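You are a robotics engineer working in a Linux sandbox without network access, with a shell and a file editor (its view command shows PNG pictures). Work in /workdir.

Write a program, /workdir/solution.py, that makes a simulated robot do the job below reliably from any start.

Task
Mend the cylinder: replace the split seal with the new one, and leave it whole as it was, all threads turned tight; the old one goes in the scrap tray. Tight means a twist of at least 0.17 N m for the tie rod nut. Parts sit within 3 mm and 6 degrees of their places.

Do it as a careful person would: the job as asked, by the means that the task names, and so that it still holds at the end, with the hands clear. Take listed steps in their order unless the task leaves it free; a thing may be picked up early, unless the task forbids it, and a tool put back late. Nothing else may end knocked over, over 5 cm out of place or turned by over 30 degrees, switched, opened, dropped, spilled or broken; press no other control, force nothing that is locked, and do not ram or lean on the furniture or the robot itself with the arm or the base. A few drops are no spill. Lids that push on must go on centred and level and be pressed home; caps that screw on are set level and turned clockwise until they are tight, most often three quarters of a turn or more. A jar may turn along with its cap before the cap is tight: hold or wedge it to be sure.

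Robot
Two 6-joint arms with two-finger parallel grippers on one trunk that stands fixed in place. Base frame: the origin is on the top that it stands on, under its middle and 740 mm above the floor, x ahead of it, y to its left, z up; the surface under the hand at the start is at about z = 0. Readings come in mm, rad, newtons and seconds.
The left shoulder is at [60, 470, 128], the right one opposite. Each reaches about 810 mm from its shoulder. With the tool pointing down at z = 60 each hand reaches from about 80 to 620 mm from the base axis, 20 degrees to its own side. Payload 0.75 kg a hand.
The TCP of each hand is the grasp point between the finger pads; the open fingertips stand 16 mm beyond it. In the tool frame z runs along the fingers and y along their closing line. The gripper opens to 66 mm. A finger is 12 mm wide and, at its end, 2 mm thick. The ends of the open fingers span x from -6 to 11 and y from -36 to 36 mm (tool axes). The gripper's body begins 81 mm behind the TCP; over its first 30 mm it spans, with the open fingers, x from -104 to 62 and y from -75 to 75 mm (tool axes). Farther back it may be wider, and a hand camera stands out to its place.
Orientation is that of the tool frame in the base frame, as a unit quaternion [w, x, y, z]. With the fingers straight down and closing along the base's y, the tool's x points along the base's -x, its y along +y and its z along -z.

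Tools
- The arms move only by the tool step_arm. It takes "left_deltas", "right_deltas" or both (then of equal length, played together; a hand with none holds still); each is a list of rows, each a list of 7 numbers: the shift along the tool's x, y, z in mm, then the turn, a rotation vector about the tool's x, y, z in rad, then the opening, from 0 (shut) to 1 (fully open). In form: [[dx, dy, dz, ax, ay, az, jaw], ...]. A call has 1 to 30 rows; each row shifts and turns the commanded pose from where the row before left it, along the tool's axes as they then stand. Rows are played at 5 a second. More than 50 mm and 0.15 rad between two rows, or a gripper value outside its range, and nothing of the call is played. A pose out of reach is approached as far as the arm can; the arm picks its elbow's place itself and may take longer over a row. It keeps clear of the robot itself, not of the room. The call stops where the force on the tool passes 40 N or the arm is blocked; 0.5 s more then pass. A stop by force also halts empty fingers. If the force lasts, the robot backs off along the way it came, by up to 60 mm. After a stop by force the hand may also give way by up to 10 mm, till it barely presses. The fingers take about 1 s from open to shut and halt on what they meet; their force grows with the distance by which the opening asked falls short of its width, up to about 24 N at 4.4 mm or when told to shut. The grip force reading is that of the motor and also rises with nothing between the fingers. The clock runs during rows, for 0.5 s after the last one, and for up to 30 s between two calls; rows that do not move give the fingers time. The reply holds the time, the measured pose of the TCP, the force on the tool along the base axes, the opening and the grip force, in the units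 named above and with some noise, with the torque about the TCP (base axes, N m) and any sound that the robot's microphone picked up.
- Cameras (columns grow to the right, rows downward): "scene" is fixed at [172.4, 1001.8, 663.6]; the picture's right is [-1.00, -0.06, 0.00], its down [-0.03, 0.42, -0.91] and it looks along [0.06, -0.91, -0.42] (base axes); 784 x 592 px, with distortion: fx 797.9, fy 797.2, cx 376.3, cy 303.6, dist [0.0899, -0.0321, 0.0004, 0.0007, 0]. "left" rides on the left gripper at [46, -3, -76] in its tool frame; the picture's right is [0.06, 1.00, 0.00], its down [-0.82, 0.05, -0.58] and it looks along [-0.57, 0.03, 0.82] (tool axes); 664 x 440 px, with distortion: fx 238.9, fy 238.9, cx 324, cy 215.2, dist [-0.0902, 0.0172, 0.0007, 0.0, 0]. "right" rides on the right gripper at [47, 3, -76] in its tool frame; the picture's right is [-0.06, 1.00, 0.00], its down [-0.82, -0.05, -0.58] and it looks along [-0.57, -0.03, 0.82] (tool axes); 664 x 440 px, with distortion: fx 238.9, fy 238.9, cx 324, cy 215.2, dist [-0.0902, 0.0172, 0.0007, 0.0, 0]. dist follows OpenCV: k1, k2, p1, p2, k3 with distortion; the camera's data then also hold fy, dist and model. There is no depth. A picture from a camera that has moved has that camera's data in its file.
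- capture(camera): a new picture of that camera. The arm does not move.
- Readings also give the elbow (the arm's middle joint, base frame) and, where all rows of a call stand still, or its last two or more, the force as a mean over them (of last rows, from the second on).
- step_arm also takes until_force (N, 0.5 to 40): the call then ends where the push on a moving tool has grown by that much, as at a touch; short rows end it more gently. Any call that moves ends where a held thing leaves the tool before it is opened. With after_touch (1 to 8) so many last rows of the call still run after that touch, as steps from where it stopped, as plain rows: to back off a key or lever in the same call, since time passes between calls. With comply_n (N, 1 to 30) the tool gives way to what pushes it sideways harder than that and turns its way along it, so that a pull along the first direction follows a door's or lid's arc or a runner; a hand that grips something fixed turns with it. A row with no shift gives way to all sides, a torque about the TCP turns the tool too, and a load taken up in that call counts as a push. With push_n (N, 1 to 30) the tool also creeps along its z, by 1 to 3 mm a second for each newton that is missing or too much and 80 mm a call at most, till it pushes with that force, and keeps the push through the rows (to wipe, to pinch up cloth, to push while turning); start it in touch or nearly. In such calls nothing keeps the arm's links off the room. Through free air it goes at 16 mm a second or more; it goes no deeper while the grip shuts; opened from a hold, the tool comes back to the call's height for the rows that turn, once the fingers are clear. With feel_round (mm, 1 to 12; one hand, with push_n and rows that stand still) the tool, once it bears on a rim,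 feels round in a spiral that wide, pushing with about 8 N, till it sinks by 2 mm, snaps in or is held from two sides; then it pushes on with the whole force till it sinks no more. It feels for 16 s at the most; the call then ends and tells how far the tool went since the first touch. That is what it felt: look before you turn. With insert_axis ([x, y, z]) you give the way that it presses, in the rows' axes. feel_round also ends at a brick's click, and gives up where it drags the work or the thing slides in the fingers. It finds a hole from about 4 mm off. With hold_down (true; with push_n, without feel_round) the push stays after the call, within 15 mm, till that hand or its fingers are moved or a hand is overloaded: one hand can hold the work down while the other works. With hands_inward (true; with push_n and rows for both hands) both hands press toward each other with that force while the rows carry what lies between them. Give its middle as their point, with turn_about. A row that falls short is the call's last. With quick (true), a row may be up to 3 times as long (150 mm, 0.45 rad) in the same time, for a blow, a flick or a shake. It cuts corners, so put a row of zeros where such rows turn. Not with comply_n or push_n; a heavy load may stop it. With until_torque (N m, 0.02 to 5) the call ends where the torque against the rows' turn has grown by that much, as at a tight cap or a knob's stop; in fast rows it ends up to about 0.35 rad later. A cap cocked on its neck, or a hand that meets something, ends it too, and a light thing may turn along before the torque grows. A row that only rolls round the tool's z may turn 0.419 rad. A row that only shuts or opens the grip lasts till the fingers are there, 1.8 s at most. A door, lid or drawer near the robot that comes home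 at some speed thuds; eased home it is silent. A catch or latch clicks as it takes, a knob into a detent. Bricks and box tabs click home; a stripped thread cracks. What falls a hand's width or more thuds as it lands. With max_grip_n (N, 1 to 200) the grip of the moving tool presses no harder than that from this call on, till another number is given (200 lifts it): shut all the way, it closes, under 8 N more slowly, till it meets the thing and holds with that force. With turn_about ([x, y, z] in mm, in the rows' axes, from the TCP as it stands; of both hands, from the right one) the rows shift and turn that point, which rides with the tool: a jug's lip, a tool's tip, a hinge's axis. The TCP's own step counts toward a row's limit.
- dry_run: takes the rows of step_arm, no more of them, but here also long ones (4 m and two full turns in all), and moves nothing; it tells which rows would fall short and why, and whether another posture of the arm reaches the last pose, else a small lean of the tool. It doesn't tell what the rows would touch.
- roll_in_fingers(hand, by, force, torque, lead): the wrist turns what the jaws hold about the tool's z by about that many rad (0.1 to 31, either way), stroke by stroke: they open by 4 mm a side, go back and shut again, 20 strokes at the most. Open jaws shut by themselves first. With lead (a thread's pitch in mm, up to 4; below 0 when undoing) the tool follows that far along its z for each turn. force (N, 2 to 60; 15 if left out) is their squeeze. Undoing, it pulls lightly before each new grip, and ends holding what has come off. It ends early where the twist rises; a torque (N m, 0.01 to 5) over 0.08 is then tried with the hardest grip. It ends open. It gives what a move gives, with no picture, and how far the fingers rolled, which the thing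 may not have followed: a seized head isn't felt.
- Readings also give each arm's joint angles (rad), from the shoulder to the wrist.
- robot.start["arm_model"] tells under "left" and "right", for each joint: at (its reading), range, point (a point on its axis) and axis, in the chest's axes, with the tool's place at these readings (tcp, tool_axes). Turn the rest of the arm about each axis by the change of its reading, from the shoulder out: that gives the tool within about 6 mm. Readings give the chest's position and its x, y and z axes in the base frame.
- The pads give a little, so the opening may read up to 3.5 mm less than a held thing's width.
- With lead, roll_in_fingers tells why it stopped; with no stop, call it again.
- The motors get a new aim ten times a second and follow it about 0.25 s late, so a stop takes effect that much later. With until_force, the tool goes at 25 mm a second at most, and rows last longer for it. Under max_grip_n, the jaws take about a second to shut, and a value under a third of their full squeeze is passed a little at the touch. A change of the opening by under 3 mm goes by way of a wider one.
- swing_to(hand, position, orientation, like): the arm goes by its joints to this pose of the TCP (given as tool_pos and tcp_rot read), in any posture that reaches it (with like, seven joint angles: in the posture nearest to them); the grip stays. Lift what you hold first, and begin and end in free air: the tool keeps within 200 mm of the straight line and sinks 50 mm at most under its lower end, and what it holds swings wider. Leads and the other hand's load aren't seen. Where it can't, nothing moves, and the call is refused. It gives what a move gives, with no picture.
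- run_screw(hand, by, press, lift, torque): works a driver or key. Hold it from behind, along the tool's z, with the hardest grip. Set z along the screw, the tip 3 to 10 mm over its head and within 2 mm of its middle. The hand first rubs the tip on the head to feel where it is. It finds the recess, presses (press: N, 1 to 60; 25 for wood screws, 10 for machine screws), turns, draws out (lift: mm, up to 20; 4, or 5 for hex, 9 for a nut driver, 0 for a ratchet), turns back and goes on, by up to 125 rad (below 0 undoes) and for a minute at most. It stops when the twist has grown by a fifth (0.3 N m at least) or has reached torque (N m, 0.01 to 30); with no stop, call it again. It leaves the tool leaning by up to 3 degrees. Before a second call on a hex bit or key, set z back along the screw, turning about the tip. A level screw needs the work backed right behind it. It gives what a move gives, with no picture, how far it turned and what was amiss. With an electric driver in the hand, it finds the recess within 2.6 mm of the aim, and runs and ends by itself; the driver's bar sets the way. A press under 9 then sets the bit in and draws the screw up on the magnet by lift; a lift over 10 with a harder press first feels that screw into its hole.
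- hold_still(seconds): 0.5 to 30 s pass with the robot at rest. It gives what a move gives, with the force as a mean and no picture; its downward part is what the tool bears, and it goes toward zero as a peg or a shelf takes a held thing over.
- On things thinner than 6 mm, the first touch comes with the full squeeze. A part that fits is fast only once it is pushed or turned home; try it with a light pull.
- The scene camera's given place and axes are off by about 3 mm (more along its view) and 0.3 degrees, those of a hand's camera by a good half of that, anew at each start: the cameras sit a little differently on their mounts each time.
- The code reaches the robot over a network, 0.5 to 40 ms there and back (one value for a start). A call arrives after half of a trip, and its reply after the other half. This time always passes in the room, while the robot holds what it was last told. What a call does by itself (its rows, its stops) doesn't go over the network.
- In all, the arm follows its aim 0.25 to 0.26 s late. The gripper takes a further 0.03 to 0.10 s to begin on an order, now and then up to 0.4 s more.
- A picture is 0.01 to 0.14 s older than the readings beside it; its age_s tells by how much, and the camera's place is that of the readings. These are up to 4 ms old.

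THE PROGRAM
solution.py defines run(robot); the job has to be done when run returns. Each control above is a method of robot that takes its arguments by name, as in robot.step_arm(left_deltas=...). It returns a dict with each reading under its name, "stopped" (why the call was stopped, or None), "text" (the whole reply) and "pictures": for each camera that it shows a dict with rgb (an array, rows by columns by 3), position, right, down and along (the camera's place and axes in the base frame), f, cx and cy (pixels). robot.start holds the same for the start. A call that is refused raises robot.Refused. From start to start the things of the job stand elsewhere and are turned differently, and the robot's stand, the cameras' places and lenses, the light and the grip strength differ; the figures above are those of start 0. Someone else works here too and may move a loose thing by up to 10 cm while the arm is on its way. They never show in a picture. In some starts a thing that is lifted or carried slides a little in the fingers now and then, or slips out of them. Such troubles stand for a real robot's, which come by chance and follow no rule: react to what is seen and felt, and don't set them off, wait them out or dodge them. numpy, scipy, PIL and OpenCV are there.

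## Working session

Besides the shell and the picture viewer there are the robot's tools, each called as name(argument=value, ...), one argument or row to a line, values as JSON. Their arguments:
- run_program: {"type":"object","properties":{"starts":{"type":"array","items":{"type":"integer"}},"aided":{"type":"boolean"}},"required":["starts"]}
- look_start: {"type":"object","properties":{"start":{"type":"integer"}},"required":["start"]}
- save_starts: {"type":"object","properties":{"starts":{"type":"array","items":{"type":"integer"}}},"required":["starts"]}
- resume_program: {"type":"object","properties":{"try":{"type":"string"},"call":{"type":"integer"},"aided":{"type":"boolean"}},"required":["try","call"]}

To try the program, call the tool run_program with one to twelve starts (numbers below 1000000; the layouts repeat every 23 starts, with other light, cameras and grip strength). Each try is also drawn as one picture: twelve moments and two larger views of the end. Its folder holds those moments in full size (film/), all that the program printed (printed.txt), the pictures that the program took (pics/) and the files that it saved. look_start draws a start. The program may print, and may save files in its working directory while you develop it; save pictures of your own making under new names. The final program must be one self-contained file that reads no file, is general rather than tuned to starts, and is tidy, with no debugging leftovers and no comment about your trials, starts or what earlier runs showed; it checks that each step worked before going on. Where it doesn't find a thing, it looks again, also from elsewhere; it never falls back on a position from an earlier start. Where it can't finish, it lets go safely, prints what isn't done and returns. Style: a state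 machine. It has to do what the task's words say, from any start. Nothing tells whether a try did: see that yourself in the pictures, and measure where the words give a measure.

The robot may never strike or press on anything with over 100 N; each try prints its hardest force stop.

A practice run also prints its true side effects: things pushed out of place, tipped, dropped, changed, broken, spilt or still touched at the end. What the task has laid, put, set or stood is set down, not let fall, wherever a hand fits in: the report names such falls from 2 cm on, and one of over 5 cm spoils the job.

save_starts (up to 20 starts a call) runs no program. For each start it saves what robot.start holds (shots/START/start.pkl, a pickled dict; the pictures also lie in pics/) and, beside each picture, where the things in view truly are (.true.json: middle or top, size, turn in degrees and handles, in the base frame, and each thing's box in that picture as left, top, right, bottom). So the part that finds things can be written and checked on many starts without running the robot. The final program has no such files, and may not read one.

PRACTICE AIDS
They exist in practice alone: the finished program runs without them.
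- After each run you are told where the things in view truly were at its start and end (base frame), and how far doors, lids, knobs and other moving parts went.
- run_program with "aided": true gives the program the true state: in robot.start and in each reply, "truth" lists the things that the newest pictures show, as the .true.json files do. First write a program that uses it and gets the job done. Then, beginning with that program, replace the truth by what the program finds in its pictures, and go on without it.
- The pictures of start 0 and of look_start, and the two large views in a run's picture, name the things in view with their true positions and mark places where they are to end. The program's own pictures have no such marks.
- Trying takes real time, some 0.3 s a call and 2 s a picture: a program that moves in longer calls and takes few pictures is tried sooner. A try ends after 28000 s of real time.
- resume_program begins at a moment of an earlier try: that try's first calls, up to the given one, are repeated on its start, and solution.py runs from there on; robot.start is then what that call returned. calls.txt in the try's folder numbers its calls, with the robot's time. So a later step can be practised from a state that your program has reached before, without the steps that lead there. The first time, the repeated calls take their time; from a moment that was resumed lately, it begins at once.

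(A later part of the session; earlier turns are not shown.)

```bash
cd /workdir; cat src/d_arm.py src/h_plan.py
```

```text
# --------------------------------------------------------------------------------------
# One arm: its kinematics, the error of its readings, and motion that allows for friction
# --------------------------------------------------------------------------------------

DOWN = np.diag([-1.0, 1.0, -1.0])
FULL_OPENING = 66.0


def hand_axes(heading, tilt=0.0):
    """The tool pointing down, then leant by tilt so that it points toward the heading."""
    return rot(Z * heading) @ rot(-Y * tilt) @ DOWN


def cross_matrix(v):
    return np.cross(np.eye(3), v)


def between(a, b, share):
    return nudged(a, share * difference(b, a))


class Chain:
    """The arm's joints, from the model that the robot gives."""

    def __init__(self, start, side):
        model = start["arm_model"][side]
        self.used = [i for i, axis in enumerate(model["axis"]) if np.linalg.norm(axis) > 0.5]
        chest = pose(start["chest position"], nearest_rotation(np.array(start["chest axes"]).T))
        self.rest = np.array(model["at"])[self.used]
        self.limits = np.array(model["range"])[self.used]
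        self.points = apply(chest, np.array(model["point"])[self.used])
        self.axes = unit(np.array(model["axis"])[self.used]) @ chest[:3, :3].T
        self.tool = chest @ pose(model["tcp"], nearest_rotation(np.array(model["tool_axes"]).T))

    def forward(self, angles):
        """The tool's pose and the Jacobian."""
        T, axes, points = np.eye(4), [], []
        for axis, point, turn in zip(self.axes, self.points, angles - self.rest):
            axes.append(T[:3, :3] @ axis)
            points.append(apply(T, point))
            R = rot(axis * turn)
            T = T @ pose(point - R @ point, R)
        T, axes = T @ self.tool, np.array(axes)
        return T, np.hstack([np.cross(axes, T[:3, 3] - np.array(points)), axes]).T

    def inverse(self, goal, angles):
        """The joint angles for a pose, near the given ones; None if it is out of reach."""
        scale = np.array([1, 1, 1, 200, 200, 200])
        for _ in range(40):
            T, J = self.forward(angles)
            miss, J = difference(goal, T) * scale, J * scale[:, None]
            if abs(miss).max() < 0.01:
                within = (angles > self.limits[:, 0] + 0.03) & (angles < self.limits[:, 1] - 0.03)
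                return angles if within.all() else None
            step = np.linalg.solve(J.T @ J + 4 * np.eye(6), J.T @ miss)
            angles = angles + step * min(1, 0.4 / abs(step).max())
        return None


class PoseError:
    """A Kalman filter for the step from the tool's pose as read to its true pose.

    Its state: joint offsets, joint sag under gravity, a shift of the world, a shift of the tool, and
    a remainder that wanders as the arm moves."""

    SPREAD = np.r_[0.012, 0.012, 0.015, 0.03, 0.03, 0.04, [0.01] * 6, 7, 7, 2, 0.003, 0.003, 0.01,
                   0.7, 0.7, 0.7, 0.003, 0.003, 0.003]
    REMAINDER = np.array([0.8, 0.8, 0.8, 0.006, 0.006, 0.006])

    def __init__(self, chain):
        self.chain = chain
        self.state = np.zeros(30)
        self.covariance = np.diag(np.r_[self.SPREAD, self.REMAINDER] ** 2)

    def design(self, angles):
        T, J = self.chain.forward(angles)
        weight_at = T[:3, :3] @ [-15, 0, -110]
        levers = J.T @ np.r_[-Z, np.cross(weight_at, -Z)]
        world, tool = np.eye(6), np.kron(np.eye(2), T[:3, :3])
        world[:3, 3:] = -cross_matrix(T[:3, 3] - [250, 0, 0])
        return np.hstack([J, J * levers / [400, 400, 300, 60, 60, 15], world, tool, np.eye(6)])

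    def at(self, angles):
        return self.design(angles) @ self.state

    def doubt(self, angles):
        H = self.design(angles)
        return H @ self.covariance @ H.T

    def wander(self, distance):
        kept = np.exp(-distance / 500 - 0.01)
        self.state[24:] *= kept
        self.covariance[24:] *= kept
        self.covariance[:, 24:] *= kept
        self.covariance[24:, 24:] += np.diag((1 - kept ** 2) * self.REMAINDER ** 2)

    def learn(self, angles, change, covariance):
        """Takes in that the error at these angles is now known to differ by change, with this covariance."""
        H, before = self.design(angles), self.doubt(angles)
        gain = self.covariance @ H.T @ np.linalg.inv(before)
        self.state += gain @ change
        self.covariance += gain @ (covariance - before) @ gain.T


class Trouble(Exception):
    """A step did not work out."""


class OutOfReach(Trouble):
    pass


class Arm:
    PLAY = np.array([3.2, 15.0, 8.5, 3.0, 5.0, 3.0]) / 1000     # how far a command leads a moving joint
    STICK = np.array([4.5, 21.0, 12.0, 5.5, 8.0, 5.0]) / 1000   # the lead at which a joint breaks loose
    JERK = np.array([1.0, 3.5, 1.6, 2.0, 2.5, 2.0]) / 1000      # how far off it then comes to rest

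    def __init__(self, robot, side):
        self.robot, self.side = robot, side
        self.chain = Chain(robot.start, side)
        self.sense = np.sign(self.chain.axes[0][2])     # the left arm's joints count the other way
        self.error = PoseError(self.chain)
        self.angles = self.chain.rest
        self.lead = np.zeros(6)
        self.read(robot.start)
        self.jaw = min(self.opening, FULL_OPENING)
        self.mount = inv(self.tool) @ View(robot.start["pictures"][side]).reported

    def read(self, reply):
        side, before = self.side, self.angles
        w, *vector = unit(np.array(reply[side + "_tcp_rot"], float))
        vector = np.array(vector)
        told = pose(reply[side + "_tool_pos"], np.eye(3) + 2 * cross_matrix(vector) @ (w * np.eye(3) + cross_matrix(vector)))
        angles = np.array(reply[side + "_joint angles"])[self.chain.used]
        T, J = self.chain.forward(angles)
        weights = np.array([0.05] * 3 + [0.0008] * 3) ** -2.0
        self.angles = angles + np.linalg.solve((J.T * weights) @ J + np.eye(6) / 0.0006 ** 2,
                                               J.T @ (weights * difference(told, T)))
        self.opening = float(reply[side + "_width"])
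        self.force, self.moment = np.array(reply[side + "_ft_force"]), np.array(reply[side + "_moment"])
        self.grip_force = float(reply[side + "_grasp_force"])
        self.stopped, self.reply = reply.get("stopped"), reply
        self.error.wander(abs(self.angles - before) @ [400, 400, 300, 200, 200, 60])
        return self.angles - before

    @property
    def tool(self):
        """The best estimate of the tool's true pose."""
        return self.tool_at(self.angles)

    @property
    def twist(self):
        """The last joint's angle, clockwise as the hand sees it."""
        return self.angles[5] * self.sense

    def bearing(self, T):
        """The heading from the shoulder to a place."""
        return float(np.arctan2(*(T[:2, 3] - self.chain.points[0][:2])[::-1]))

    def angles_for(self, goal, near):
        for _ in range(2):
            near = self.chain.inverse(nudged(goal, -self.error.at(near)), near)
            if near is None:
                raise OutOfReach(f"the {self.side} hand cannot reach {goal[:3, 3].round()}")
        return near

    def reaches(self, goal, near):
        """Whether the arm gets to a pose from a posture near it, and is not stretched out there."""
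        try:
            return self.angles_for(goal, near)[2] > 0.5
        except OutOfReach:
            return False

    def rows(self, commands):
        """The rows that take the command through these joint angles."""
        poses = [self.chain.forward(angles)[0] for angles in (self.angles + self.lead, *commands)]
        changes = [inv(before) @ after for before, after in zip(poses, poses[1:])]
        return [[*T[:3, 3], *rot_log(T[:3, :3]), self.jaw / FULL_OPENING] for T in changes]

    def play(self, path, touching=False, **options):
        """Moves through a list of joint angles, each command leading its joint by the play.

        In free air, a joint that has slid some way shows anew where its friction lies."""
        previous, lead, run, commands = self.angles, self.lead, np.zeros(6), []
        for angles in path:
            step = np.where(abs(angles - previous) > 0.0002, angles - previous, 0)
            way = np.sign(step)
            lead = np.where(way != 0, way * np.maximum(way * lead, self.PLAY), lead)
            run = np.where(run * way < 0, 0, run) + step
            previous = previous + step
            commands.append(previous + lead)
        self.send(self.rows(commands), **options)
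        lead, sliding = commands[-1] - self.angles, np.sign(run) * self.PLAY
        if not touching:
            blend = sliding + 0.5 * (lead - sliding).clip(-self.PLAY, self.PLAY)
            lead = np.where(abs(run) > 2 * self.PLAY, blend, lead).clip(-self.STICK, self.STICK)
        self.lead = lead * (not self.stopped)
        if self.stopped:
            raise Trouble(self.stopped)

    def send(self, rows, **options):
        rows = [[float(value) for value in row] for row in rows]
        return self.read(self.robot.step_arm(**{self.side + "_deltas": rows}, **options))

    def posture(self, goal):
        """Joint angles for a pose, elbow up and wrist bent down."""
        shoulder = self.chain.points[0]
        bearing = np.arctan2(*(goal[:2, 3] - 230 * goal[:2, 2] - shoulder[:2])[::-1])
        twist = wrapped(bearing - yaw_of(goal))
        angles = np.array([bearing * self.sense, 0.2, 1.7, 0, 1.2, twist * self.sense])
        seed = self.chain.forward(angles)[0]
        for share in (0.5, 1):
            angles = self.angles_for(between(seed, goal, share), angles)
        if angles[4] < 0.2 or not 0.45 < angles[2] < 2.95:
            raise OutOfReach(f"the {self.side} arm is ill placed at {goal[:3, 3].round()}")
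        return angles

    def tool_at(self, angles):
        return nudged(self.chain.forward(angles)[0], self.error.at(angles))

    def line(self, angles, goal, pace):
        """Joint angles along the straight line from these to a pose, pace millimetres apart."""
        here, path = self.tool_at(angles), [angles]
        step = difference(goal, here)
        count = int(max(np.linalg.norm(step[:3]) / pace, np.linalg.norm(step[3:]) / 0.1)) + 1
        for k in range(1, count + 1):
            path.append(self.angles_for(between(here, goal, k / count), path[-1]))
        return path[1:]

    def sweep(self, first, last, pace):
        """Joint angles from one posture to another, all joints moving evenly."""
        speeds = [self.chain.forward(angles)[1] @ (last - first) for angles in (first, (first + last) / 2, last)]
        count = int(max(max(np.linalg.norm(v[:3]) / pace, np.linalg.norm(v[3:]) / 0.1) for v in speeds)) + 1
        return list(np.linspace(first, last, count + 1)[1:])

    def follow(self, path, **options):
        """Plays a path of any length."""
        path = path + path[-1:]
        for k in range(0, len(path), 30):
            self.play(path[k:k + 30], **options)

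    def move(self, goal, pace=20.0, **options):
        self.follow(self.line(self.angles, goal, pace), **options)

    def settle(self, goal, point=(0, 0, 0), within=(0.6, 0.6, 2.5), angle=0.015, tries=6):
        """Creeps to the goal, until the given point of the tool is within the given misses."""
        allowed = np.r_[within, angle, angle, angle]
        for _ in range(tries):
            tool = self.tool
            miss = difference(goal @ pose(point), tool @ pose(point))
            if (abs(miss) < allowed).all():
                return True
            J = self.chain.forward(self.angles)[1]
            J[:3] -= cross_matrix(tool[:3, :3] @ np.asarray(point, float)) @ J[3:]
            step = self.gentlest_step(J / allowed[:, None], miss / allowed)
            self.play([self.angles + step * share for share in (0.7, 1, 1)])
        return False

    def gentlest_step(self, J, miss):
        """Of all sets of joints to move, the one that should leave the least miss; reversals are rough."""
        best, best_cost = None, np.inf
        for choice in range(1, 64):
            joints = [j for j in range(6) if choice >> j & 1]
            step = np.zeros(6)
            step[joints] = np.linalg.lstsq(J[:, joints], miss, rcond=None)[0]
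            roughness = (step != 0) * (0.6 * self.JERK + 0.05 * abs(np.sign(step) * self.PLAY - self.lead))
            cost = np.sum((miss - J @ step) ** 2) + np.sum((J * roughness) ** 2)
            if cost < best_cost:
                best, best_cost = step, cost
        return best

    def relax(self, goal=None):
        """Takes the lead off the joints, so that they creep toward the goal or not at all."""
        angles = self.angles if goal is None else self.angles_for(goal, self.angles)
        self.send(self.rows([angles]))
        self.lead = angles - self.angles

    def set_jaw(self, opening, **options):
        self.jaw = min(opening, FULL_OPENING)
        self.lead = self.lead - self.send([[0, 0, 0, 0, 0, 0, self.jaw / FULL_OPENING]], **options)

    def roll(self, angle, pause=0, **options):
        """Turns the last joint alone, clockwise for a positive angle, then rests some rows. Tells how far it went."""
        count, jaw = int(abs(angle) / 0.41) + 1, self.jaw / FULL_OPENING
        moved = self.send([[0, 0, 0, 0, 0, angle / count, jaw]] * count + [[0] * 6 + [jaw]] * pause, **options)
        self.lead = np.r_[self.lead[:5] - moved[:5], np.sign(moved[5]) * self.PLAY[5]] * (not self.stopped)
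        return abs(moved[5])

    def look(self):
        view = View(self.robot.capture(camera=self.side)["pictures"][self.side])
        self.place_view(view)
        return view

    def place_view(self, view):
        tool = self.tool
        view.camera = tool @ self.mount
        Fingers(self.opening).hide(view, tool)

    def calibrate(self, view):
        """Finds where the camera sits on the hand from the outline of the open fingers."""
        view.camera, view.hidden[:] = self.mount, 0
        fit = Fit([view], [Fingers(self.opening)], np.eye(4), [2.5] * 3 + [0.003] * 3, search=12)
        if fit.support > 0.6:
            self.mount = inv(fit.pose) @ self.mount
        self.place_view(view)
        return fit.support > 0.6

    def locate(self, view, solids, T, others=(), search=8):
        """Corrects the tool's pose by a fixed body in the view. Gives the fit, or None if it is not seen."""
        to_body = -np.eye(6)
        to_body[:3, 3:] = cross_matrix(T[:3, 3] - self.tool[:3, 3])
        fit = Fit([view], solids, T, to_body @ self.error.doubt(self.angles) @ to_body.T, others, search)
        if fit.support < 0.5 or fit.count < 40:
            return None
        to_tool = np.linalg.inv(to_body)
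        change = difference(T @ inv(fit.pose) @ self.tool, self.tool)
        self.error.learn(self.angles, change, to_tool @ np.linalg.inv(fit.information) @ to_tool.T)
        self.place_view(view)
        return fit
# --------------------------------------------------------------------------------------
# Choosing arms, grips and places
# --------------------------------------------------------------------------------------

HEADINGS = np.radians(np.arange(-180, 180, 15))
SCRAP_TILT = 0.6


@dataclass
class Grip:
    cost: float
    arm: Arm
    heading: float
    tilt: float


def cheapest(grips):
    return min((grip for grip in grips if grip and grip.cost < np.inf), key=lambda grip: grip.cost, default=None)


def strain(arm, *goals):
    """How awkward the worst of these poses is for an arm; infinite if one is out of reach."""
    worst = 0.0
    for goal in goals:
        try:
            _, _, elbow, roll, pitch, twist = arm.posture(goal)
        except OutOfReach:
            return np.inf
        worst = max(worst, 4 * max(0, 1.1 - elbow) + 2 * max(0, elbow - 2.4) + 0.5 * abs(roll)
                    + 2 * max(0, 0.6 - pitch) + 0.2 * abs(twist) + 3 * max(0, abs(twist) - 2.4))
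    return worst


def crowding(room, tool, opening):
    """How near the hand comes to other things; infinite if it would meet one."""
    gap = room.clearance(apply(tool, hand_points(opening)))
    return np.inf if gap < 4 else 0.15 * max(0, 24 - gap)


def wide_opening(part):
    return min(FULL_OPENING, part.kind.width + 15)


class Planner:
    def __init__(self, cell):
        self.cell = cell
        self.reserved = np.empty((0, 3))    # points that the hand will need when the seals are changed

    def surroundings(self):
        """The room without the cylinder, within which the hand works by fixed, narrow ways."""
        room = self.cell.room()
        room.heights[room.mask(apply(self.cell.cylinder, column(box(62, 62), 0)))] = 0
        return room

    def at_cylinder(self, part, arm):
        """The best grip of this arm for taking a part off the cylinder or putting it on."""
        kind, room = part.kind, self.surroundings()
        headings = [arm.bearing(part.home)]
        if kind.slant is not None:
            headings = wrapped(yaw_of(self.cell.cylinder) + kind.slant + np.arange(4) * np.pi / 2)
        grips = []
        for heading in headings:
            tool = part.grip(part.home, heading)
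            cost = crowding(room, tool, kind.opening) + strain(arm, tool, raised(tool, kind.hover))
            grips.append(Grip(cost, arm, heading, kind.tilt))
        return cheapest(grips)

    def on_bench(self, part, place, arm, room, tilt, extra=lambda heading: 0.0):
        """The best grip of this arm on a part that stands at a place; extra is a further cost of each heading."""
        grips, best = [], None
        for heading in (*HEADINGS, *([] if part.heading is None else [part.heading])):
            aside = abs(wrapped(heading - arm.bearing(place)))
            if aside < 2.7:
                cost = crowding(room, part.grip(place, heading, tilt), wide_opening(part)) + 0.1 * aside
                grips.append(Grip(cost - 0.5 * (heading == part.heading), arm, heading, tilt))
        for grip in sorted(grips, key=lambda grip: grip.cost):
            if grip.cost < (best.cost if best else np.inf):
                tool = part.grip(place, grip.heading, tilt)
                grip.cost += strain(arm, tool, raised(tool, 70))
                grip.cost += extra(grip.heading) if grip.cost < np.inf else 0
                best = cheapest([best, grip])
        return best

    def at_tray(self, seal, arm):
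        tray = self.cell.tray
        return self.on_bench(seal, raised(tray, 14), arm, self.cell.room(tray), SCRAP_TILT)

    def removal(self, part):
        """The grip for taking a part off; for the old seal, by an arm that also reaches the tray if one does."""
        grips = [self.at_cylinder(part, arm) for arm in self.cell.arms]
        for grip in filter(None, grips) if part.kind is OLD_SEAL_KIND else ():
            onward = self.at_tray(part, grip.arm)
            grip.cost += onward.cost if onward else 10
        grip = cheapest(grips)
        if not grip:
            raise Trouble(f"neither hand can get at the {part.name}")
        return grip

    def fitting(self, part):
        """The heading with which the part goes on the cylinder as it is now held, or None."""
        arm = self.cell.arm
        grip = self.at_cylinder(part, arm)
        if not grip:
            return None
        tool = part.carried_to(part.home, None if part.kind is HEAD_KIND else grip.heading)
        lean = np.pi - lean_of(tool)
        if abs(lean - grip.tilt) > 0.12 or strain(arm, tool, raised(tool, part.kind.hover)) == np.inf:
            return None
        return yaw_of(tool)

    def direct(self, part, place):
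        """The grip on a part on the bench with which it can go straight to where it belongs, if there is one."""
        room, grips = self.cell.room(part), []
        for arm in self.cell.arms:
            goal = self.at_tray(part, arm) if part.kind is OLD_SEAL_KIND else self.at_cylinder(part, arm)

            def keeping_its_turn(heading):
                tool = part.grip(part.home, heading + yaw_of(part.home) - yaw_of(place))
                return strain(arm, tool, raised(tool, part.kind.hover))
            if goal and part.kind is HEAD_KIND:
                grips.append(self.on_bench(part, place, arm, room, goal.tilt, keeping_its_turn))
            elif goal:
                grips.append(self.on_bench(part, place, arm, room, goal.tilt, lambda heading: goal.cost))
        return cheapest(grips)

    def shifting(self, part):
        """An upright grip, to move a part to where there is more room."""
        room = self.cell.room(part)
        return cheapest(self.on_bench(part, part.pose, arm, room, 0.0) for arm in self.cell.arms)

    def reserve(self, old_seal, new_seal):
        """Keeps room free for the leaning hand that changes the seals."""
        removal = self.removal(old_seal)
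        wanted = [(old_seal.home, removal), (self.cell.tray, self.at_tray(old_seal, removal.arm)),
                  (new_seal.pose, self.direct(new_seal, new_seal.pose))]
        self.reserved = np.vstack([apply(old_seal.grip(place, grip.heading, grip.tilt), hand_points(FULL_OPENING))
                                   for place, grip in wanted if grip])

    def parking(self, part):
        """A free place on the bench for the held part, from which it can be fetched again, and the hand's heading."""
        cell, arm, room = self.cell, self.cell.arm, self.cell.room()
        radius = np.linalg.norm(part.kind.corners, axis=1).max()
        spots = np.mgrid[60:560:15, -560:561:15, 0:1].reshape(3, -1).T.astype(float)
        space = room.clearance(spots[:, None]) - radius
        low = self.reserved[self.reserved[:, 2] < part.kind.height + 25]
        if len(low):
            space = np.minimum(space, np.linalg.norm(spots[:, None, :2] - low[::3, :2], axis=2).min(1) - radius)
        reach = np.linalg.norm(spots[:, :2] - arm.chain.points[0][:2], axis=1)
        merit = (np.minimum(space, 50) - 0.06 * np.linalg.norm(spots - cell.cylinder[:3, 3], axis=1)
                 - 0.3 * np.maximum(0, abs(reach - 360) - 90))
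        merit[space < 12] = -np.inf
        for _ in range(40):
            index = merit.argmax()
            if merit[index] == -np.inf:
                break
            merit[np.linalg.norm(spots - spots[index], axis=1) < 25] = -np.inf
            place = pose(spots[index])
            for heading in arm.bearing(place) + np.array([0, 0.5, -0.5, 1, -1]):
                tool = part.carried_to(place, heading)
                if crowding(room, tool, wide_opening(part)) + strain(arm, tool, raised(tool, 60)) < 1.5:
                    grip = self.direct(part, upright(tool @ part.in_hand))
                    if grip and grip.cost < 4 and cell.route(raised(tool, 25)):
                        return place, heading
                    break
        raise Trouble(f"there is no room to set the {part.name} down")

    def viewpoint(self, place):
        """An arm and a pose from which its camera looks down on a place, or None."""
        room, arms = self.cell.room(), [self.cell.arm] if self.cell.held else self.cell.arms
        for height in (270, 230, 190):
            for arm in sorted(arms, key=lambda a: np.linalg.norm(a.chain.points[0] - place[:3, 3])):
                for back in (60, 0, 120):
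                    tool = pose([*place[:2, 3], height], hand_axes(arm.bearing(place))) @ pose(X * back)
                    if crowding(room, tool, FULL_OPENING) + strain(arm, tool) < 1.8:
                        return arm, tool
        return None
```

```bash
cd /workdir; cat dev/hook.py; wc runs/019_start0/log.txt; cut -c1-170 runs/019_start0/log.txt | sed -n 1,20p
```

```text
import pickle, os, sys, time, types, io
np.set_printoptions(suppress=True,linewidth=220,precision=1)
LOG=open('log.txt','w',buffering=1)
def log(*a): print(*a,file=LOG)
DEG=np.array([1,1,1,57.3,57.3,57.3])
RESUME=None
class Spy:
    def __init__(s,robot,n=0): s.r=robot; s.n=n; s.start=robot.start; s.Refused=robot.Refused; s.truth=robot.start.get('truth'); s.t=0; s.calls=open('replies.txt','w',buffering=1); s.pic=None
    def __getattr__(s,k):
        if k.startswith('__'): raise AttributeError(k)
        def f(**kw):
            s.n+=1; r=getattr(s.r,k)(**kw)
            if k=='capture': s.truth=r.get('truth'); s.pic=r['pictures'][kw['camera']]
            s.t=r.get('time_s',s.t); side='left' if 'left_deltas' in kw or kw.get('hand')=='left' else 'right'
            extra=[l for l in r['text'].split('\n') if not l.startswith(('left_','right_','chest','time_s','left joints','right joints','stops so far'))]
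            if k!='capture' and extra: log('   !',s.n,[e[:150] for e in extra])
            print(s.n,s.t,k,{a:(b if not a.endswith('deltas') else len(b)) for a,b in kw.items()},side,*([r.get(side+x) for x in ('_tool_pos','_ft_force','_moment','_width','_grasp_force')] if k!='capture' else []),file=s.calls)
            return r
        return f
    def true(s,name,near=None):
        L=[t for t in s.truth or [] if name in t['name'] and 'centre' in t]
        if near is not None: L=sorted(L,key=lambda t:np.linalg.norm(np.array(t['centre'])-near))[:1]
        return [(t['centre'][:2],t['foot_top_z'],t['yaw'],t['tilt']) for t in L]
KINDS={k:v for k,v in list(globals().items()) if k.endswith('_KIND')}
def register():
    G=register.__globals__
    class M(types.ModuleType):
        def __getattr__(s,k):
            try: return G[k]
            except KeyError: raise AttributeError(k)
    sys.modules[G['__name__']]=M(G['__name__'])
class P(pickle.Pickler):
    def persistent_id(s,o):
        if isinstance(o,Spy): return 'robot'
        if isinstance(o,Kind): return next(k for k,v in KINDS.items() if v is o)
        if isinstance(o,Enum): return f'{type(o).__name__}.{o.name}'
class U(pickle.Unpickler):
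    def persistent_load(s,k): return R if k=='robot' else eval(k)
    def find_class(s,m,n): return globals()[n] if n in ('Job','Cell','Planner','Part','Arm','Chain','PoseError','Room') else super().find_class(m,n)
def dump(o,name):
    import gzip
    with gzip.open(name,'wb',1) as f: P(f).dump(o)
def undump(name):
    import gzip
    return U(gzip.open(name,'rb')).load()
def tname(p): return p.name if p.kind is not NUT_KIND else 'nut'
def wrap(cls,name):
    def deco(f):
        old=getattr(cls,name); setattr(cls,name,lambda *a,**k: f(old,*a,**k))
    return deco
def shift(cell): return getattr(cell,'shift',np.zeros(3))
def world(cell,T): return np.r_[T[:3,3]+shift(cell),np.degrees([yaw_of(T),lean_of(T)])]
@wrap(Job,'step')
def _(old,job,state):
    for a in job.cell.arms: a.reply=None
    job.cell.fixtures.field=None
    dump((job,state),f'state{R.n}.pkl') if state is not State.CHOOSE else None
    if state is not State.CHOOSE: log(f'== {state.name} {job.part and job.part.name} call {R.n} t {R.t} cpu {time.process_time():.0f}')
    n=len(job.failures); new=old(job,state)
    if len(job.failures)>n: log('   FAILED ->',new.name)
    return new
_print=print
def print(*a,**k):
    if 'file' not in k: _print('   PRINT',*a,file=LOG)
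    _print(*a,**k)
@wrap(Cell,'see_cylinder')
def _(old,cell,view):
    ok=old(cell,view); t=R.true('piston rod')
    if ok and t: cell.shift=np.r_[np.array(t[0][0])-cell.cylinder[:2,3],0]
    log('  cylinder',ok and cell.cylinder[:3,3],ok and np.degrees(yaw_of(cell.cylinder)),t); return ok
FITS=[]
_Fit=Fit.__init__
def _init(s,*a,**k): _Fit(s,*a,**k); FITS.append(s)
Fit.__init__=_init
def fits():
    r=' '.join(f'{f.support:.2f}/{f.count}' for f in FITS); FITS.clear(); return r
@wrap(Cell,'sight')
def _(old,cell,*a,**k):
    t=cell.arm.tool; FITS.clear(); p=cell.held; h=p and p.in_hand
    try: return old(cell,*a,**k)
    finally:
        a_=cell.arm
        log('  sight',R.n,a_.side[0],fits(),'fix',difference(a_.tool,t)*DEG,'at',a_.tool[:3,3]+shift(cell),*(('load',world(cell,cell.load),'slid',difference(p.in_hand,h)*DEG,R.true(tname(p),cell.load[:3,3])) if p else ()))
        pic=dict(R.pic); pic['rgb']=cv2.imencode('.png',np.asarray(pic['rgb']))[1]
        pickle.dump((pic,a_.tool@a_.mount,a_.tool,a_.opening,cell.cylinder,[(q.name,q.where.name,q.pose if q is not p else cell.load) for q in cell.parts],R.truth),open(f'view{R.n}.pkl','wb'))
@wrap(Cell,'see_standing')
def _(old,cell,views,part,reach):
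    FITS.clear(); ok=old(cell,views,part,reach); log('  standing',part.name,ok,fits(),world(cell,part.pose),R.true(tname(part),part.pose[:3,3]),part.port); return ok
@wrap(Cell,'see_mounted')
def _(old,cell,view,part,*a):
    FITS.clear(); r=old(cell,view,part,*a); log('  mounted',part.name,fits(),r is not None and difference(r,part.home)*DEG,R.true(tname(part),part.home[:3,3]),R.true('piston rod')); return r
@wrap(Cell,'see_tray')
def _(old,cell,*a):
    ok=old(cell,*a); log('  tray',ok,ok and world(cell,cell.tray),R.true('tray')); return ok
@wrap(Cell,'see_in_tray')
def _(old,cell,*a):
    FITS.clear(); ok=old(cell,*a); log('  in tray',ok,fits(),R.true('split'),R.true('tray')); return ok
@wrap(Cell,'travel')
def _(old,cell,goal):
    n=R.n; old(cell,goal); log('  travel',cell.arm.side[0],n,R.n,goal[:3,3]+shift(cell),'heading %.0f'%np.degrees(yaw_of(goal)),'q',np.round(cell.arm.angles,2).tolist(),'miss',difference(cell.arm.tool,goal)[:3])
@wrap(Arm,'settle')
def _(old,arm,goal,point=(0,0,0),*a,**k):
    n=R.n; ok=old(arm,goal,point,*a,**k); log('  settle',ok,R.n-n,difference(arm.tool@pose(point),goal@pose(point))*DEG); return ok
@wrap(Arm,'move')
def _(old,arm,goal,*a,**k):
    try: old(arm,goal,*a,**k)
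    finally:
        if k.get('touching'): log('  move',R.n,'z %.1f'%goal[2,3],'miss',difference(arm.tool,goal)*DEG,'F',arm.force)
@wrap(Arm,'roll')
def _(old,arm,angle,*a,**k):
    r=old(arm,angle,*a,**k)
    if arm.jaw==0: log('  roll',R.n,'%.2f %.2f M %.2f w %.1f g %.1f'%(angle,r,arm.moment[2],arm.opening,arm.grip_force),arm.tool[:3,3])
    return r
@wrap(Cell,'take')
def _(old,cell,part):
    try: old(cell,part)
    finally: log('  take',R.n,cell.arm.opening,cell.arm.grip_force,part.in_hand is not None and apply(part.in_hand,Z*part.kind.contact))
def run(robot):
    global R
    register()
    if 'arm_model' in robot.start:
        R=Spy(robot); Job(R).run()
    else:
        name,n=open('/workdir/dev/resume.txt').read().split(); R=Spy(robot,int(n)); job,state=undump(f'/workdir/runs/{name}/state{n}.pkl')
        for _ in range(job.STEPS):
            state=job.step(state)
            if state is State.DONE: break
    log('END',R.n,R.t,time.process_time())
  534  9032 45843 runs/019_start0/log.txt
== SURVEY None call 0 t 0 cpu 0
  cylinder [242.6   0.3   0. ] -0.2341424708244636 [([243.0, 0.0], [22.0, 174.0], -90.0, 0)]
  sight 5 l 0.77/343 fix [-2.1 -0.7  3.5 -1.4  0.1 -2.8] at [248.4 399.5 302.8]
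  sight 7 l 0.88/381 fix [ 0.5 -0.9 -1.8 -0.   0.1 -0. ] at [251.5 226.  287.8]
  sight 9 l 0.84/408 fix [ 0.3  0.2 -1.  -0.2 -0.  -0.1] at [250.7  59.9 277.7]
  sight 12 r 0.71/347 fix [ 2.1  6.   5.1  2.4 -1.4 -3.7] at [ 252.4 -393.4  303.2]
  sight 14 r 0.86/382 fix [-5.7  0.5 -1.8  0.4  0.1 -0.6] at [ 246.2 -230.4  287.2]
  sight 16 r 0.85/406 fix [-0.6  1.2 -1.3  0.4 -0.  -0.3] at [248.3 -58.  275.1]
  standing new seal True 0.72/82 [120.6 -70.   -0.3  -0.    0. ] [([122.0, -71.0], [0.0, 14.0], -128.0, 0)] None
  tray True [ 263. -176.    0.  -55.    0.] [([262.0, -176.0], [0.0, 22.0], -56.0, 0)]
== UNSCREW nut 1 call 17 t 38.7 cpu 52
  travel l 18 19 [271.1  27.9 205. ] heading -65 q [1.13, 0.51, 0.93, -0.03, 1.72, 0.04] miss [-0.7 -0.9 -6.1]
  sight 20 l 0.80/381 fix [ 0.5 -0.5 -0.6 -0.1 -0.  -0.1] at [270.9  26.5 198.4]
  sight 22 l 0.82/401 fix [-0.1 -0.1 -0.2  0.  -0.  -0. ] at [271.4  28.4 168.9]
  settle True 1 [ 0.5 -0.6  1.2 -0.4  0.  -0.1]
  move 24 z 159.0 miss [ 1.1  0.1  2.5 -0.1 -0.5  0.2] F [ 0.5 -1.9  5.1]
  settle True 3 [-0.2 -0.  -1.4  0.3 -0.2 -0.1]
  roll 31 -5.70 5.69 M -0.07 w 21.4 g 24.8 [270.4  28.8 158.6]
  roll 36 -5.70 5.68 M -0.06 w 21.1 g 23.7 [270.7  28.3 160.2]
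  roll 41 -5.70 5.68 M -0.02 w 21.3 g 24.3 [270.5  28.5 162.5]
```

```bash
cd /workdir; awk '/== GRIP split/{f=1} f' runs/019_start24/log.txt | cut -c1-215 | sed -n 1,135p
```

```text
== GRIP split seal call 282 t 526.9 cpu 82
  travel r 283 285 [213.8 -70.8 205. ] heading -45 q [1.5, 0.61, 1.05, -0.81, 2.09, 2.17] miss [ 0.1 -0.7 -1.5]
  sight 286 r 0.73/145 fix [ 0.8  0.4  0.2  0.  -0.   0.2] at [214.7 -71.2 203.6]
  sight 288 r 0.77/413 fix [ 0.2  0.2 -0.3 -0.  -0.1 -0.1] at [227.2 -82.9 146.1]
  sight 290 r 0.71/695 fix [-0.1  0.   0.2  0.   0.2  0.1] at [237.9 -93.8  87.4]
  settle True 1 [-0.6  0.3 -1.2 -0.1 -0.2  0.4]
  move 292 z 67.0 miss [-0.3  0.3  2.6  0.3 -0.2  0. ] F [-1.6  7.7  6.9]
  settle True 1 [-0.1  0.3  1.1  0.2 -0.3  0. ]
  sight 294 r 0.64/903 fix [-0.  -0.2  0.3 -0.   0.   0.1] at [238.4 -95.5  68.5]
  take 296 47.4 32.7 [ 5.5  0.  10. ]
== LIFT split seal call 296 t 549.0 cpu 84
  move 297 z 83.6 miss [-0.5 -1.5 -6.1 -1.   0.2  0.2] F [-0.2 -0.5 -7.7]
  sight 298 r 0.55/119 0.73/117 0.34/120 0.43/117 0.21/117 0.39/79 0.66/640 fix [ 0.2  0.2 -0.  -0.  -0.  -0.1] at [239.1 -97.6  77.5] load [ 245.3 -104.1   58.5   -0.1    0.6] slid [-1.6 -0.   3.2 -0.   0.1  0.5] [
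  move 299 z 133.1 miss [ 1.2 -1.   1.1  0.1  0.1 -0.4] F [ 0.  -2.6 -6.5]
  sight 300 r 0.69/118 0.80/323 fix [-0.2 -0.1 -0.1  0.  -0.  -0.1] at [237.8 -94.8 134.1] load [ 244.2 -100.9  114.9   -0.8    0.3] slid [ 0.   0.4  0.  -0.1 -0.1  0.3] [([242.0, -99.0], [115.0, 130.0], -90.0, 0)]
  move 301 z 207.1 miss [-0.8 -0.2  1.6  0.2 -0.2 -0.2] F [ 0.7 -2.3 -7.2]
  sight 302 r 0.54/173 0.54/173 0.54/173 0.54/173 0.34/183 0.46/140 0.72/65 fix [-0.  -0.2 -0.  -0.   0.   0. ] at [235.9 -94.3 208.7] load [241.4 -99.9 190.3  -0.3   1.7] slid [-0.1 -0.3 -1.2  0.1 -1.6 -0.6] [([240
== SCRAP split seal call 302 t 558.4 cpu 86
  travel r 302 304 [ 244.6 -394.6   72.3] heading 120 q [-0.09, -0.14, 2.44, 0.51, 1.28, -2.38] miss [-2.5  0.7 -1.1]
  sight 305 r 0.62/173 0.41/101 fix [0. 0. 0. 0. 0. 0.] at [ 242.  -393.8   71.2] load [ 241.5 -393.4   50.9  163.1   20.4] slid [ 0.5  0.2  0.1  0.   1.5 -0.2] [([241.0, -391.0], [39.0, 76.0], 74.0, 20)]
  move 306 z 34.3 miss [-0.4  0.6 -0.1  0.1  0.3  0.1] F [ 2.5 -1.4  5.2]
  sight 310 r 0.60/206 fix [-0.3  0.1  0.   0.   0.1  0.1] at [ 242.4 -393.8   79.5]
  in tray True 0.66/132 [([241.0, -391.0], [4.0, 18.0], 74.0, 0)] [([243.0, -390.0], [0.0, 22.0], -90.0, 0)]
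== FETCH new seal call 310 t 578.9 cpu 88
  travel r 311 312 [ 129.9 -210.8   72.4] heading 105 q [1.31, -0.12, 2.27, -0.03, 1.02, -0.44] miss [ 3.9 -1.7 -2.9]
  sight 313 r 0.86/127 fix [-0.3 -0.4  0.2 -0.1 -0.1  0.1] at [ 133.5 -213.    69.7]
  standing new seal True 0.60/213 [ 131.3 -213.1    1.9   -0.     0. ] [([132.0, -213.0], [0.0, 14.0], 105.0, 0)] None
  sight 315 r 0.76/102 fix [-0.2 -0.2 -0.3 -0.   0.1 -0. ] at [ 130.1 -211.4   36.9]
  standing new seal True 0.59/254 [ 131.2 -213.8    1.9   -0.     0. ] [([132.0, -213.0], [0.0, 14.0], 105.0, 0)] None
  settle True 1 [-0.7 -0.6 -0.6  0.3  0.   0.4]
  move 317 z 20.4 miss [ 1.4 -0.3 -0.6 -0.1  0.1 -0.2] F [1.5 2.4 5.6]
  settle True 5 [ 0.5 -0.6 -1.5 -0.1  0.1 -0.5]
  take 324 46.6 32.6 [2.5 0.  8.7]
== LIFT new seal call 324 t 598.3 cpu 90
  sight 326 r 0.84/213 0.85/68 fix [ 0.2 -0.1  0.2  0.  -0.1 -0.1] at [ 130.2 -211.    57.4] load [ 130.6 -213.    39.6   -0.     0.8] slid [-0.6  0.   0.6 -0.2  0.6  0. ] [([131.0, -212.0], [38.0, 52.0], 105.0, 0)]
== PARK new seal call 326 t 600.0 cpu 91
  travel r 326 327 [ 388.1 -450.7   42.8] heading 3 q [0.06, 0.11, 2.12, 0.02, 0.94, 0.08] miss [-4.8  1.2 -4.6]
  sight 328 r 0.81/213 0.00/0 fix [0. 0. 0. 0. 0. 0.] at [ 383.3 -449.5   38.1] load [ 380.8 -449.3   20.7 -102.5    2.1] slid [ 0.4 -0.  -0.3  0.   0.6  0. ] [([381.0, -448.0], [18.0, 33.0], 2.0, 1)]
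  move 329 z 12.5 miss [ 4.7  3.3  6.4  0.3 -1.2  0.3] F [ 0.6  0.3 28.4]
  sight 333 r 0.00/0 fix [0. 0. 0. 0. 0. 0.] at [ 392.3 -444.8   61.3]
  standing new seal True 0.73/225 [ 391.5 -446.3    3.  -101.5    0. ] [([392.0, -445.0], [0.0, 14.0], 3.0, 0)] None
== FETCH new seal call 333 t 615.0 cpu 94
  travel r 334 335 [ 391.5 -452.6   74.5] heading 90 q [-0.4, 0.32, 2.02, 0.87, 1.43, -2.35] miss [ 1.4  2.3 -1.9]
  sight 336 r 0.55/186 fix [-0.  -0.1  0.   0.  -0.   0. ] at [ 392.9 -450.3   72.7]
  standing new seal True 0.85/184 [ 391.8 -447.9    1.3 -101.5    0. ] [([392.0, -445.0], [0.0, 14.0], 3.0, 0)] None
  sight 338 r 0.61/177 fix [ 0.1  0.   0.   0.   0.  -0. ] at [ 392.1 -454.5   36. ]
  standing new seal True 0.88/207 [ 391.8 -446.2    0.5 -101.5    0. ] [([392.0, -445.0], [0.0, 14.0], 3.0, 0)] None
  settle True 1 [-0.3  0.9 -1.4  0.6  0.   0.1]
  move 340 z 17.5 miss [-0.9  1.7 -0.2  0.  -0.1  0.1] F [ 0.4 -1.   4. ]
  settle True 2 [-0.1  0.1  0.2  0.5 -0.5 -0.3]
  take 344 47.7 33.0 [ 3.7  0.  10.2]
== LIFT new seal call 344 t 631.7 cpu 95
  sight 346 r 0.81/172 0.45/29 fix [0. 0. 0. 0. 0. 0.] at [ 392.3 -452.    57.2] load [ 392.4 -445.7   40.  -101.7    0.5] slid [-0.   0.1 -0.1  0.   0.5 -0.3] [([392.0, -445.0], [39.0, 54.0], 3.0, 0)]
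== FIT new seal call 346 t 633.4 cpu 96
  travel r 346 349 [238.4 -95.5 209.1] heading -45 q [1.45, 0.54, 1.18, -0.83, 2.04, 2.16] miss [-1.2  2.  -5.8]
  sight 350 r 0.94/172 0.80/70 fix [ 0.2 -0.  -0.1  0.  -0.   0. ] at [237.4 -93.5 203.1] load [241.9 -98.2 186.1 124.1   1.6] slid [ 0.1 -0.  -0.2  0.  -0.5  0. ] [([242.0, -98.0], [185.0, 201.0], -131.0, 1)]
  sight 352 r 0.93/172 0.74/85 fix [ 0.   0.   0.1  0.  -0.   0.1] at [239.2 -96.8 196.2] load [ 243.5 -100.9  179.   123.7    0.1] slid [ 0.1  0.  -0.1 -0.   0.   0. ] [([243.0, -101.0], [179.0, 193.0], -132.0, 0)]
  settle True 3 [ 0.1  0.6 -0.4  0.5 -0.2  0.3]
  move 356 z 179.2 miss [ 0.6 -0.1  0.5  0.3  0.1  0. ] F [0.6 4.2 4.5]
  move 357 z 137.2 miss [-0.4  1.  -0.3  0.2  0.2  0. ] F [-0.3  3.3  4. ]
  sight 358 r 0.95/119 0.84/316 fix [-0.1  0.3 -0.3 -0.   0.  -0.1] at [238.3 -94.5 136.5] load [243.  -99.3 119.2 123.7   0.1] slid [-0.4 -0.1  0.8 -0.  -0.4  0.1] [([242.0, -98.0], [119.0, 134.0], -131.0, 0)]
  settle True 1 [-0.1  0.2 -2.2 -0.3 -0.1 -0. ]
  move 360 z 119.3 miss [ 0.9 -0.7 -0.9 -0.1 -0.1  0. ] F [0.1 3.6 3.4]
  move 361 z 88.3 miss [-0.4  0.8 -0.1  0.3 -0.  -0.1] F [0.5 4.1 3.1]
  sight 362 r 0.92/121 0.75/502 fix [0.2 0.2 0.3 0.1 0.1 0. ] at [238.1 -94.2  88.6] load [242.6 -99.1  71.2 123.7   0.4] slid [-0.  -0.2  0.  -0.  -0.1  0.2] [([242.0, -98.0], [71.0, 86.0], -131.0, 1)]
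  settle True 1 [ 0.2  0.6 -0.8 -0.1 -0.1  0.4]
  move 364 z 70.3 miss [ 0.9 -0.6  0.   0.   0.1 -0.1] F [-0.3  4.   3.9]
  move 365 z 62.3 miss [ 0.5 -0.8  4.6 -0.1 -0.3 -0.1] F [ 0.   5.9 13. ]
  sight 366 r 0.95/110 0.66/729 fix [ 0.1 -0.2  0.1 -0.1  0.  -0. ] at [239.1 -96.1  67. ] load [ 244.3 -101.5   49.7  123.7    0.4] slid [-0.4  0.2  0.6  0.  -0.  -0.2] [([243.0, -100.0], [50.0, 64.0], -131.0, 0)]
  move 369 z 86.5 miss [-0.7  0.1 -2.9 -0.3 -0.  -0.1] F [ 0.2 -0.9 -7.8]
  sight 370 r 0.69/780 fix [-0.1  0.1 -0.1  0.   0.   0. ] at [237.8 -95.3  83.5]
  mounted new seal 0.79/156 [ 0.1 -0.1  0.1  0.5  0.6 -0. ] [([243.0, -100.0], [50.0, 64.0], -131.0, 0)] [([243.0, -100.0], [22.0, 174.0], -90.0, 0)]
== FETCH barrel call 371 t 674.1 cpu 99
  travel r 372 374 [ 370.2 -147.3  139.2] heading 74 q [0.78, 0.25, 1.55, 0.06, 1.22, -0.47] miss [ 1.  -0.4  0.4]
  sight 375 r 0.78/450 fix [-0.   0.2 -0.4  0.1  0.  -0.1] at [ 371.1 -147.5  139.2]
  standing barrel True 0.90/205 [ 369.4 -148.9   -1.4  -16.3    0. ] [([369.0, -149.0], [0.0, 80.0], -106.0, 0)] None
  sight 377 r 0.77/325 fix [-0.   0.1  0.  -0.  -0.1 -0. ] at [ 368.9 -146.9  103.9]
  standing barrel True 0.79/244 [ 369.5 -149.2   -0.4  -16.3    0. ] [([369.0, -149.0], [0.0, 80.0], -106.0, 0)] None
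  settle True 1 [-0.2  0.5 -0.7  0.3 -0.1  0.1]
  move 379 z 72.0 miss [ 0.2 -0.8 -0.1  0.2 -0.1  0.1] F [2.4 2.1 5.2]
  settle True 3 [-0.1 -0.1  0.7 -0.   0.4 -0. ]
  take 384 55.2 32.9 [ 3.1  0.  11. ]
== LIFT barrel call 384 t 695.4 cpu 101
  sight 386 r 0.75/234 0.77/344 fix [-0.1  0.1 -0.  -0.  -0.1  0. ] at [ 367.7 -148.8  109.4] load [ 367.2 -150.9   35.8  -16.1    0.5] slid [-0.  -0.5  0.4  0.3 -0.1 -0.2] [([367.0, -151.0], [36.0, 117.0], -106.0, 
== FIT barrel call 386 t 697.4 cpu 101
  travel r 386 387 [243.  -98.4 264.7] heading 90 q [1.08, 0.13, 1.3, 0.07, 1.61, -0.42] miss [ 0.6  1.4 -0. ]
  sight 388 r 0.78/233 0.79/266 fix [ 0.1 -0.2 -0.2 -0.   0.1 -0. ] at [243.7 -97.2 264.5] load [243.4 -98.9 190.9  -0.1   0.1] slid [ 0.1  0.2 -0.1 -0.1  0.1  0. ] [([244.0, -99.0], [192.0, 272.0], -90.0, 0)]
  sight 390 r 0.80/234 0.82/258 fix [ 0.1  0.  -0.1 -0.  -0.  -0. ] at [243.3 -99.3 254.3] load [ 243.7 -101.1  180.7    0.2    0.4] slid [-0.   0.1 -0.  -0.  -0.   0. ] [([244.0, -101.0], [181.0, 262.0], -90.0, 0)]
  settle True 3 [ 0.4  0.1  0.5  0.  -0.7 -0.1]
  move 394 z 235.6 miss [-1.2  0.8  0.8  0.3 -0.1 -0.2] F [0.8 2.8 4.1]
  move 395 z 185.6 miss [ 0.7 -0.1 -1.3  0.3 -0.2 -0.1] F [0.9 1.9 3.9]
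  sight 396 r 0.91/235 0.72/320 fix [-0.   0.2  0.1  0.1 -0.  -0. ] at [243.8 -98.3 184.4] load [244.  -99.4 110.8  -0.2   0.5] slid [ 0.  -0.1 -0.   0.1 -0.  -0. ] [([244.0, -100.0], [111.0, 192.0], -90.0, 0)]
  settle False 6 [ 1.4 -0.3  0.1 -0.3  0.   0.1]
  move 403 z 167.6 miss [-0.8  0.   0.5 -0.1  0.   0.3] F [1.1 1.2 3.5]
  move 404 z 143.6 miss [ 0.4  0.3  0.4  0.1 -0.1  0.3] F [0.9 2.2 4. ]
  sight 405 r 0.85/220 0.77/395 fix [-0.2  0.1 -0.   0.1  0.   0. ] at [243.3 -97.9 143.9] load [243.2 -99.2  70.2   0.3   0.2] slid [-0.1  0.   0.2 -0.  -0.1  0. ] [([243.0, -100.0], [71.0, 151.0], -90.0, 0)]
  settle True 1 [-0.3  0.5 -2.5  0.3  0.1  0.1]
  move 407 z 125.7 miss [-0.8  0.6  0.5  0.1 -0.1 -0. ] F [1.4 1.4 4.2]
  move 408 z 102.7 miss [-0.2  0.9  3.9  0.2 -0.3 -0. ] F [ 1.6  0.6 15.1]
  sight 409 r 0.87/177 0.76/576 fix [ 0.2 -0.1  0.2 -0.  -0.  -0. ] at [243.1 -97.6 106.9] load [243.3 -99.6  33.4  -0.1   0.4] slid [ 0.5  0.1 -0.3 -0.1  0.4  0. ] [([243.0, -100.0], [34.0, 114.0], -90.0, 0)]
  move 412 z 138.4 miss [ 0.8 -0.3  0.8 -0.2 -0.2 -0.2] F [-0.2 -0.3 -7.1]
  sight 413 r 0.72/744 fix [ 0.1 -0.1 -0.2  0.1  0.  -0. ] at [243.9 -98.4 139. ]
  mounted barrel 0.74/223 [ 0.   0.2 -0.4 -0.2 -0.   0. ] [([243.0, -100.0], [34.0, 114.0], -90.0, 0)] [([243.0, -100.0], [22.0, 174.0], -90.0, 0)]
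== FETCH head call 414 t 732.6 cpu 104
  travel r 415 416 [ 480.1 -357.7  100.2] heading 14 q [0.26, 0.18, 1.8, 0.0, 0.92, 0.08] miss [ 0.2  1.2 -1.6]
  sight 417 r 0.00/0 fix [0. 0. 0. 0. 0. 0.] at [ 480.3 -356.5   98.7]
  standing head True 0.84/313 [ 479.2 -357.4    0.7  -45.     0. ] [([474.0, -352.0], [0.0, 39.0], -135.0, 0)] 2
  sight 419 r 0.00/0 fix [0. 0. 0. 0. 0. 0.] at [ 480.4 -354.2   64.8]
  standing head True 0.86/376 [ 478.8 -357.6    0.5  -44.8    0. ] [([474.0, -352.0], [0.0, 39.0], -135.0, 0)] 2
  settle True 1 [-0.5 -0.5 -1.9 -0.1  0.4 -0.2]
  move 421 z 43.0 miss [ 0.2  0.1 -0.8  0.1 -0.  -0.1] F [3.5 1.  3.4]
  settle True 0 [ 0.2  0.1 -0.8  0.1 -0.  -0.1]
  take 423 28.2 33.6 [3.7 0.  8.9]
== LIFT head call 423 t 745.8 cpu 105
  sight 425 r 0.84/416 0.00/0 fix [0. 0. 0. 0. 0. 0.] at [ 477.4 -357.1   73.9] load [ 475.5 -357.3   32.3  -39.8    1.2] slid [-0.1  0.1  0.1 -1.1  0.3 -4.7] [([471.0, -353.0], [31.0, 72.0], -130.0, 1)]
== FIT head call 425 t 747.5 cpu 105
  travel r 425 426 [243.8 -99.2 233.6] heading 54 q [1.15, 0.02, 1.57, -0.09, 1.33, 0.29] miss [-1.6 -2.8 -4.4]
  sight 427 r 0.79/416 0.81/178 fix [ 0.  -0.1 -0.4 -0.   0.  -0.1] at [ 242.3 -102.2  228.9] load [ 242.3 -103.8  187.    -0.4    1.5] slid [-0.  -0.   0.2 -0.2  0.2  0.1] [([236.0, -104.0], [186.0, 228.0], -90.0, 
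  sight 429 r 0.82/417 0.70/182 fix [-0.   0.  -0.1  0.   0.  -0. ] at [ 242.  -100.7  216.7] load [ 241.4 -101.7  174.9   -0.1    0.4] slid [-0.   0.  -0.   0.  -0.1  0.1] [([235.0, -102.0], [175.0, 214.0], -90.0, 
  settle True 5 [ 0.5 -0.2 -0.1  0.3 -0.3  0.1]
  move 435 z 203.8 miss [ 0.  -0.3 -2.3 -0.2  0.3 -0.2] F [ 0.  -0.1  1.1]
  move 436 z 206.8 miss [-0.8 -1.2 -2.4 -0.6  0.2  0.2] F [-0.4  1.5 -8.5]
  sight 437 r 0.82/417 0.71/170 fix [ 0.1  0.  -0.1  0.  -0.  -0. ] at [ 242.8 -100.5  204.3] load [ 242.1 -101.6  162.6    0.2    0.6] slid [ 0.   0.  -0.  -0.1  0.1 -0. ] [([236.0, -102.0], [163.0, 202.0], -90.0, 
  settle True 3 [-0.2  0.5  2.1 -0.   0.  -0. ]
  move 441 z 188.8 miss [ 0.5 -0.4 -0.6 -0.2  0.1 -0.1] F [0.2 3.3 3.2]
  move 442 z 186.3 miss [-0.4  0.7 -0.9  0.  -0.2  0. ] F [ 5.7 10.9  1.4]
  sight 443 r 0.78/416 0.76/212 fix [-0.   0.1 -0.   0.1 -0.   0. ] at [243.  -98.6 185.4] load [242.8 -99.2 143.6   0.1   0.4] slid [-0.  -0.   0.1  0.  -0.1 -0.1] [([237.0, -99.0], [144.0, 184.0], -90.0, 1)]
  settle True 1 [-0.4  0.2 -1.5  0.  -0.4  0.1]
  move 445 z 168.3 miss [ 0.1 -0.3 -0.3  0.2 -0.3  0.2] F [0.1 2.7 2.9]
  move 446 z 146.8 miss [ 0.6  0.7  4.5  0.5 -0.  -0. ] F [-0.8  3.7 15.5]
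  sight 447 r 0.81/335 0.70/245 fix [-0.2 -0.2 -0.1  0.  -0.   0. ] at [244.  -98.9 151.2] load [243.4 -99.5 109.7  -0.1   0.2] slid [ 0.2 -0.1 -0.4  0.2  0.2  0.1] [([238.0, -100.0], [110.0, 149.0], -90.0, 0)]
  move 450 z 174.6 miss [-0.6  0.1  3.5  0.3 -0.2  0.1] F [-0.1 -2.3 -6.9]
  sight 451 r 0.75/405 fix [-0.2 -0.4  0.2  0.1 -0.1 -0. ] at [242.7 -99.6 178.2]
  mounted head 0.81/351 [ 0.2  0.2 -0.4  0.2 -0.1  0. ] [([237.0, -100.0], [110.0, 149.0], -90.0, 0)] [([243.0, -100.0], [22.0, 174.0], -90.0, 0)]
== FETCH nut 1 call 452 t 780.1 cpu 108
```

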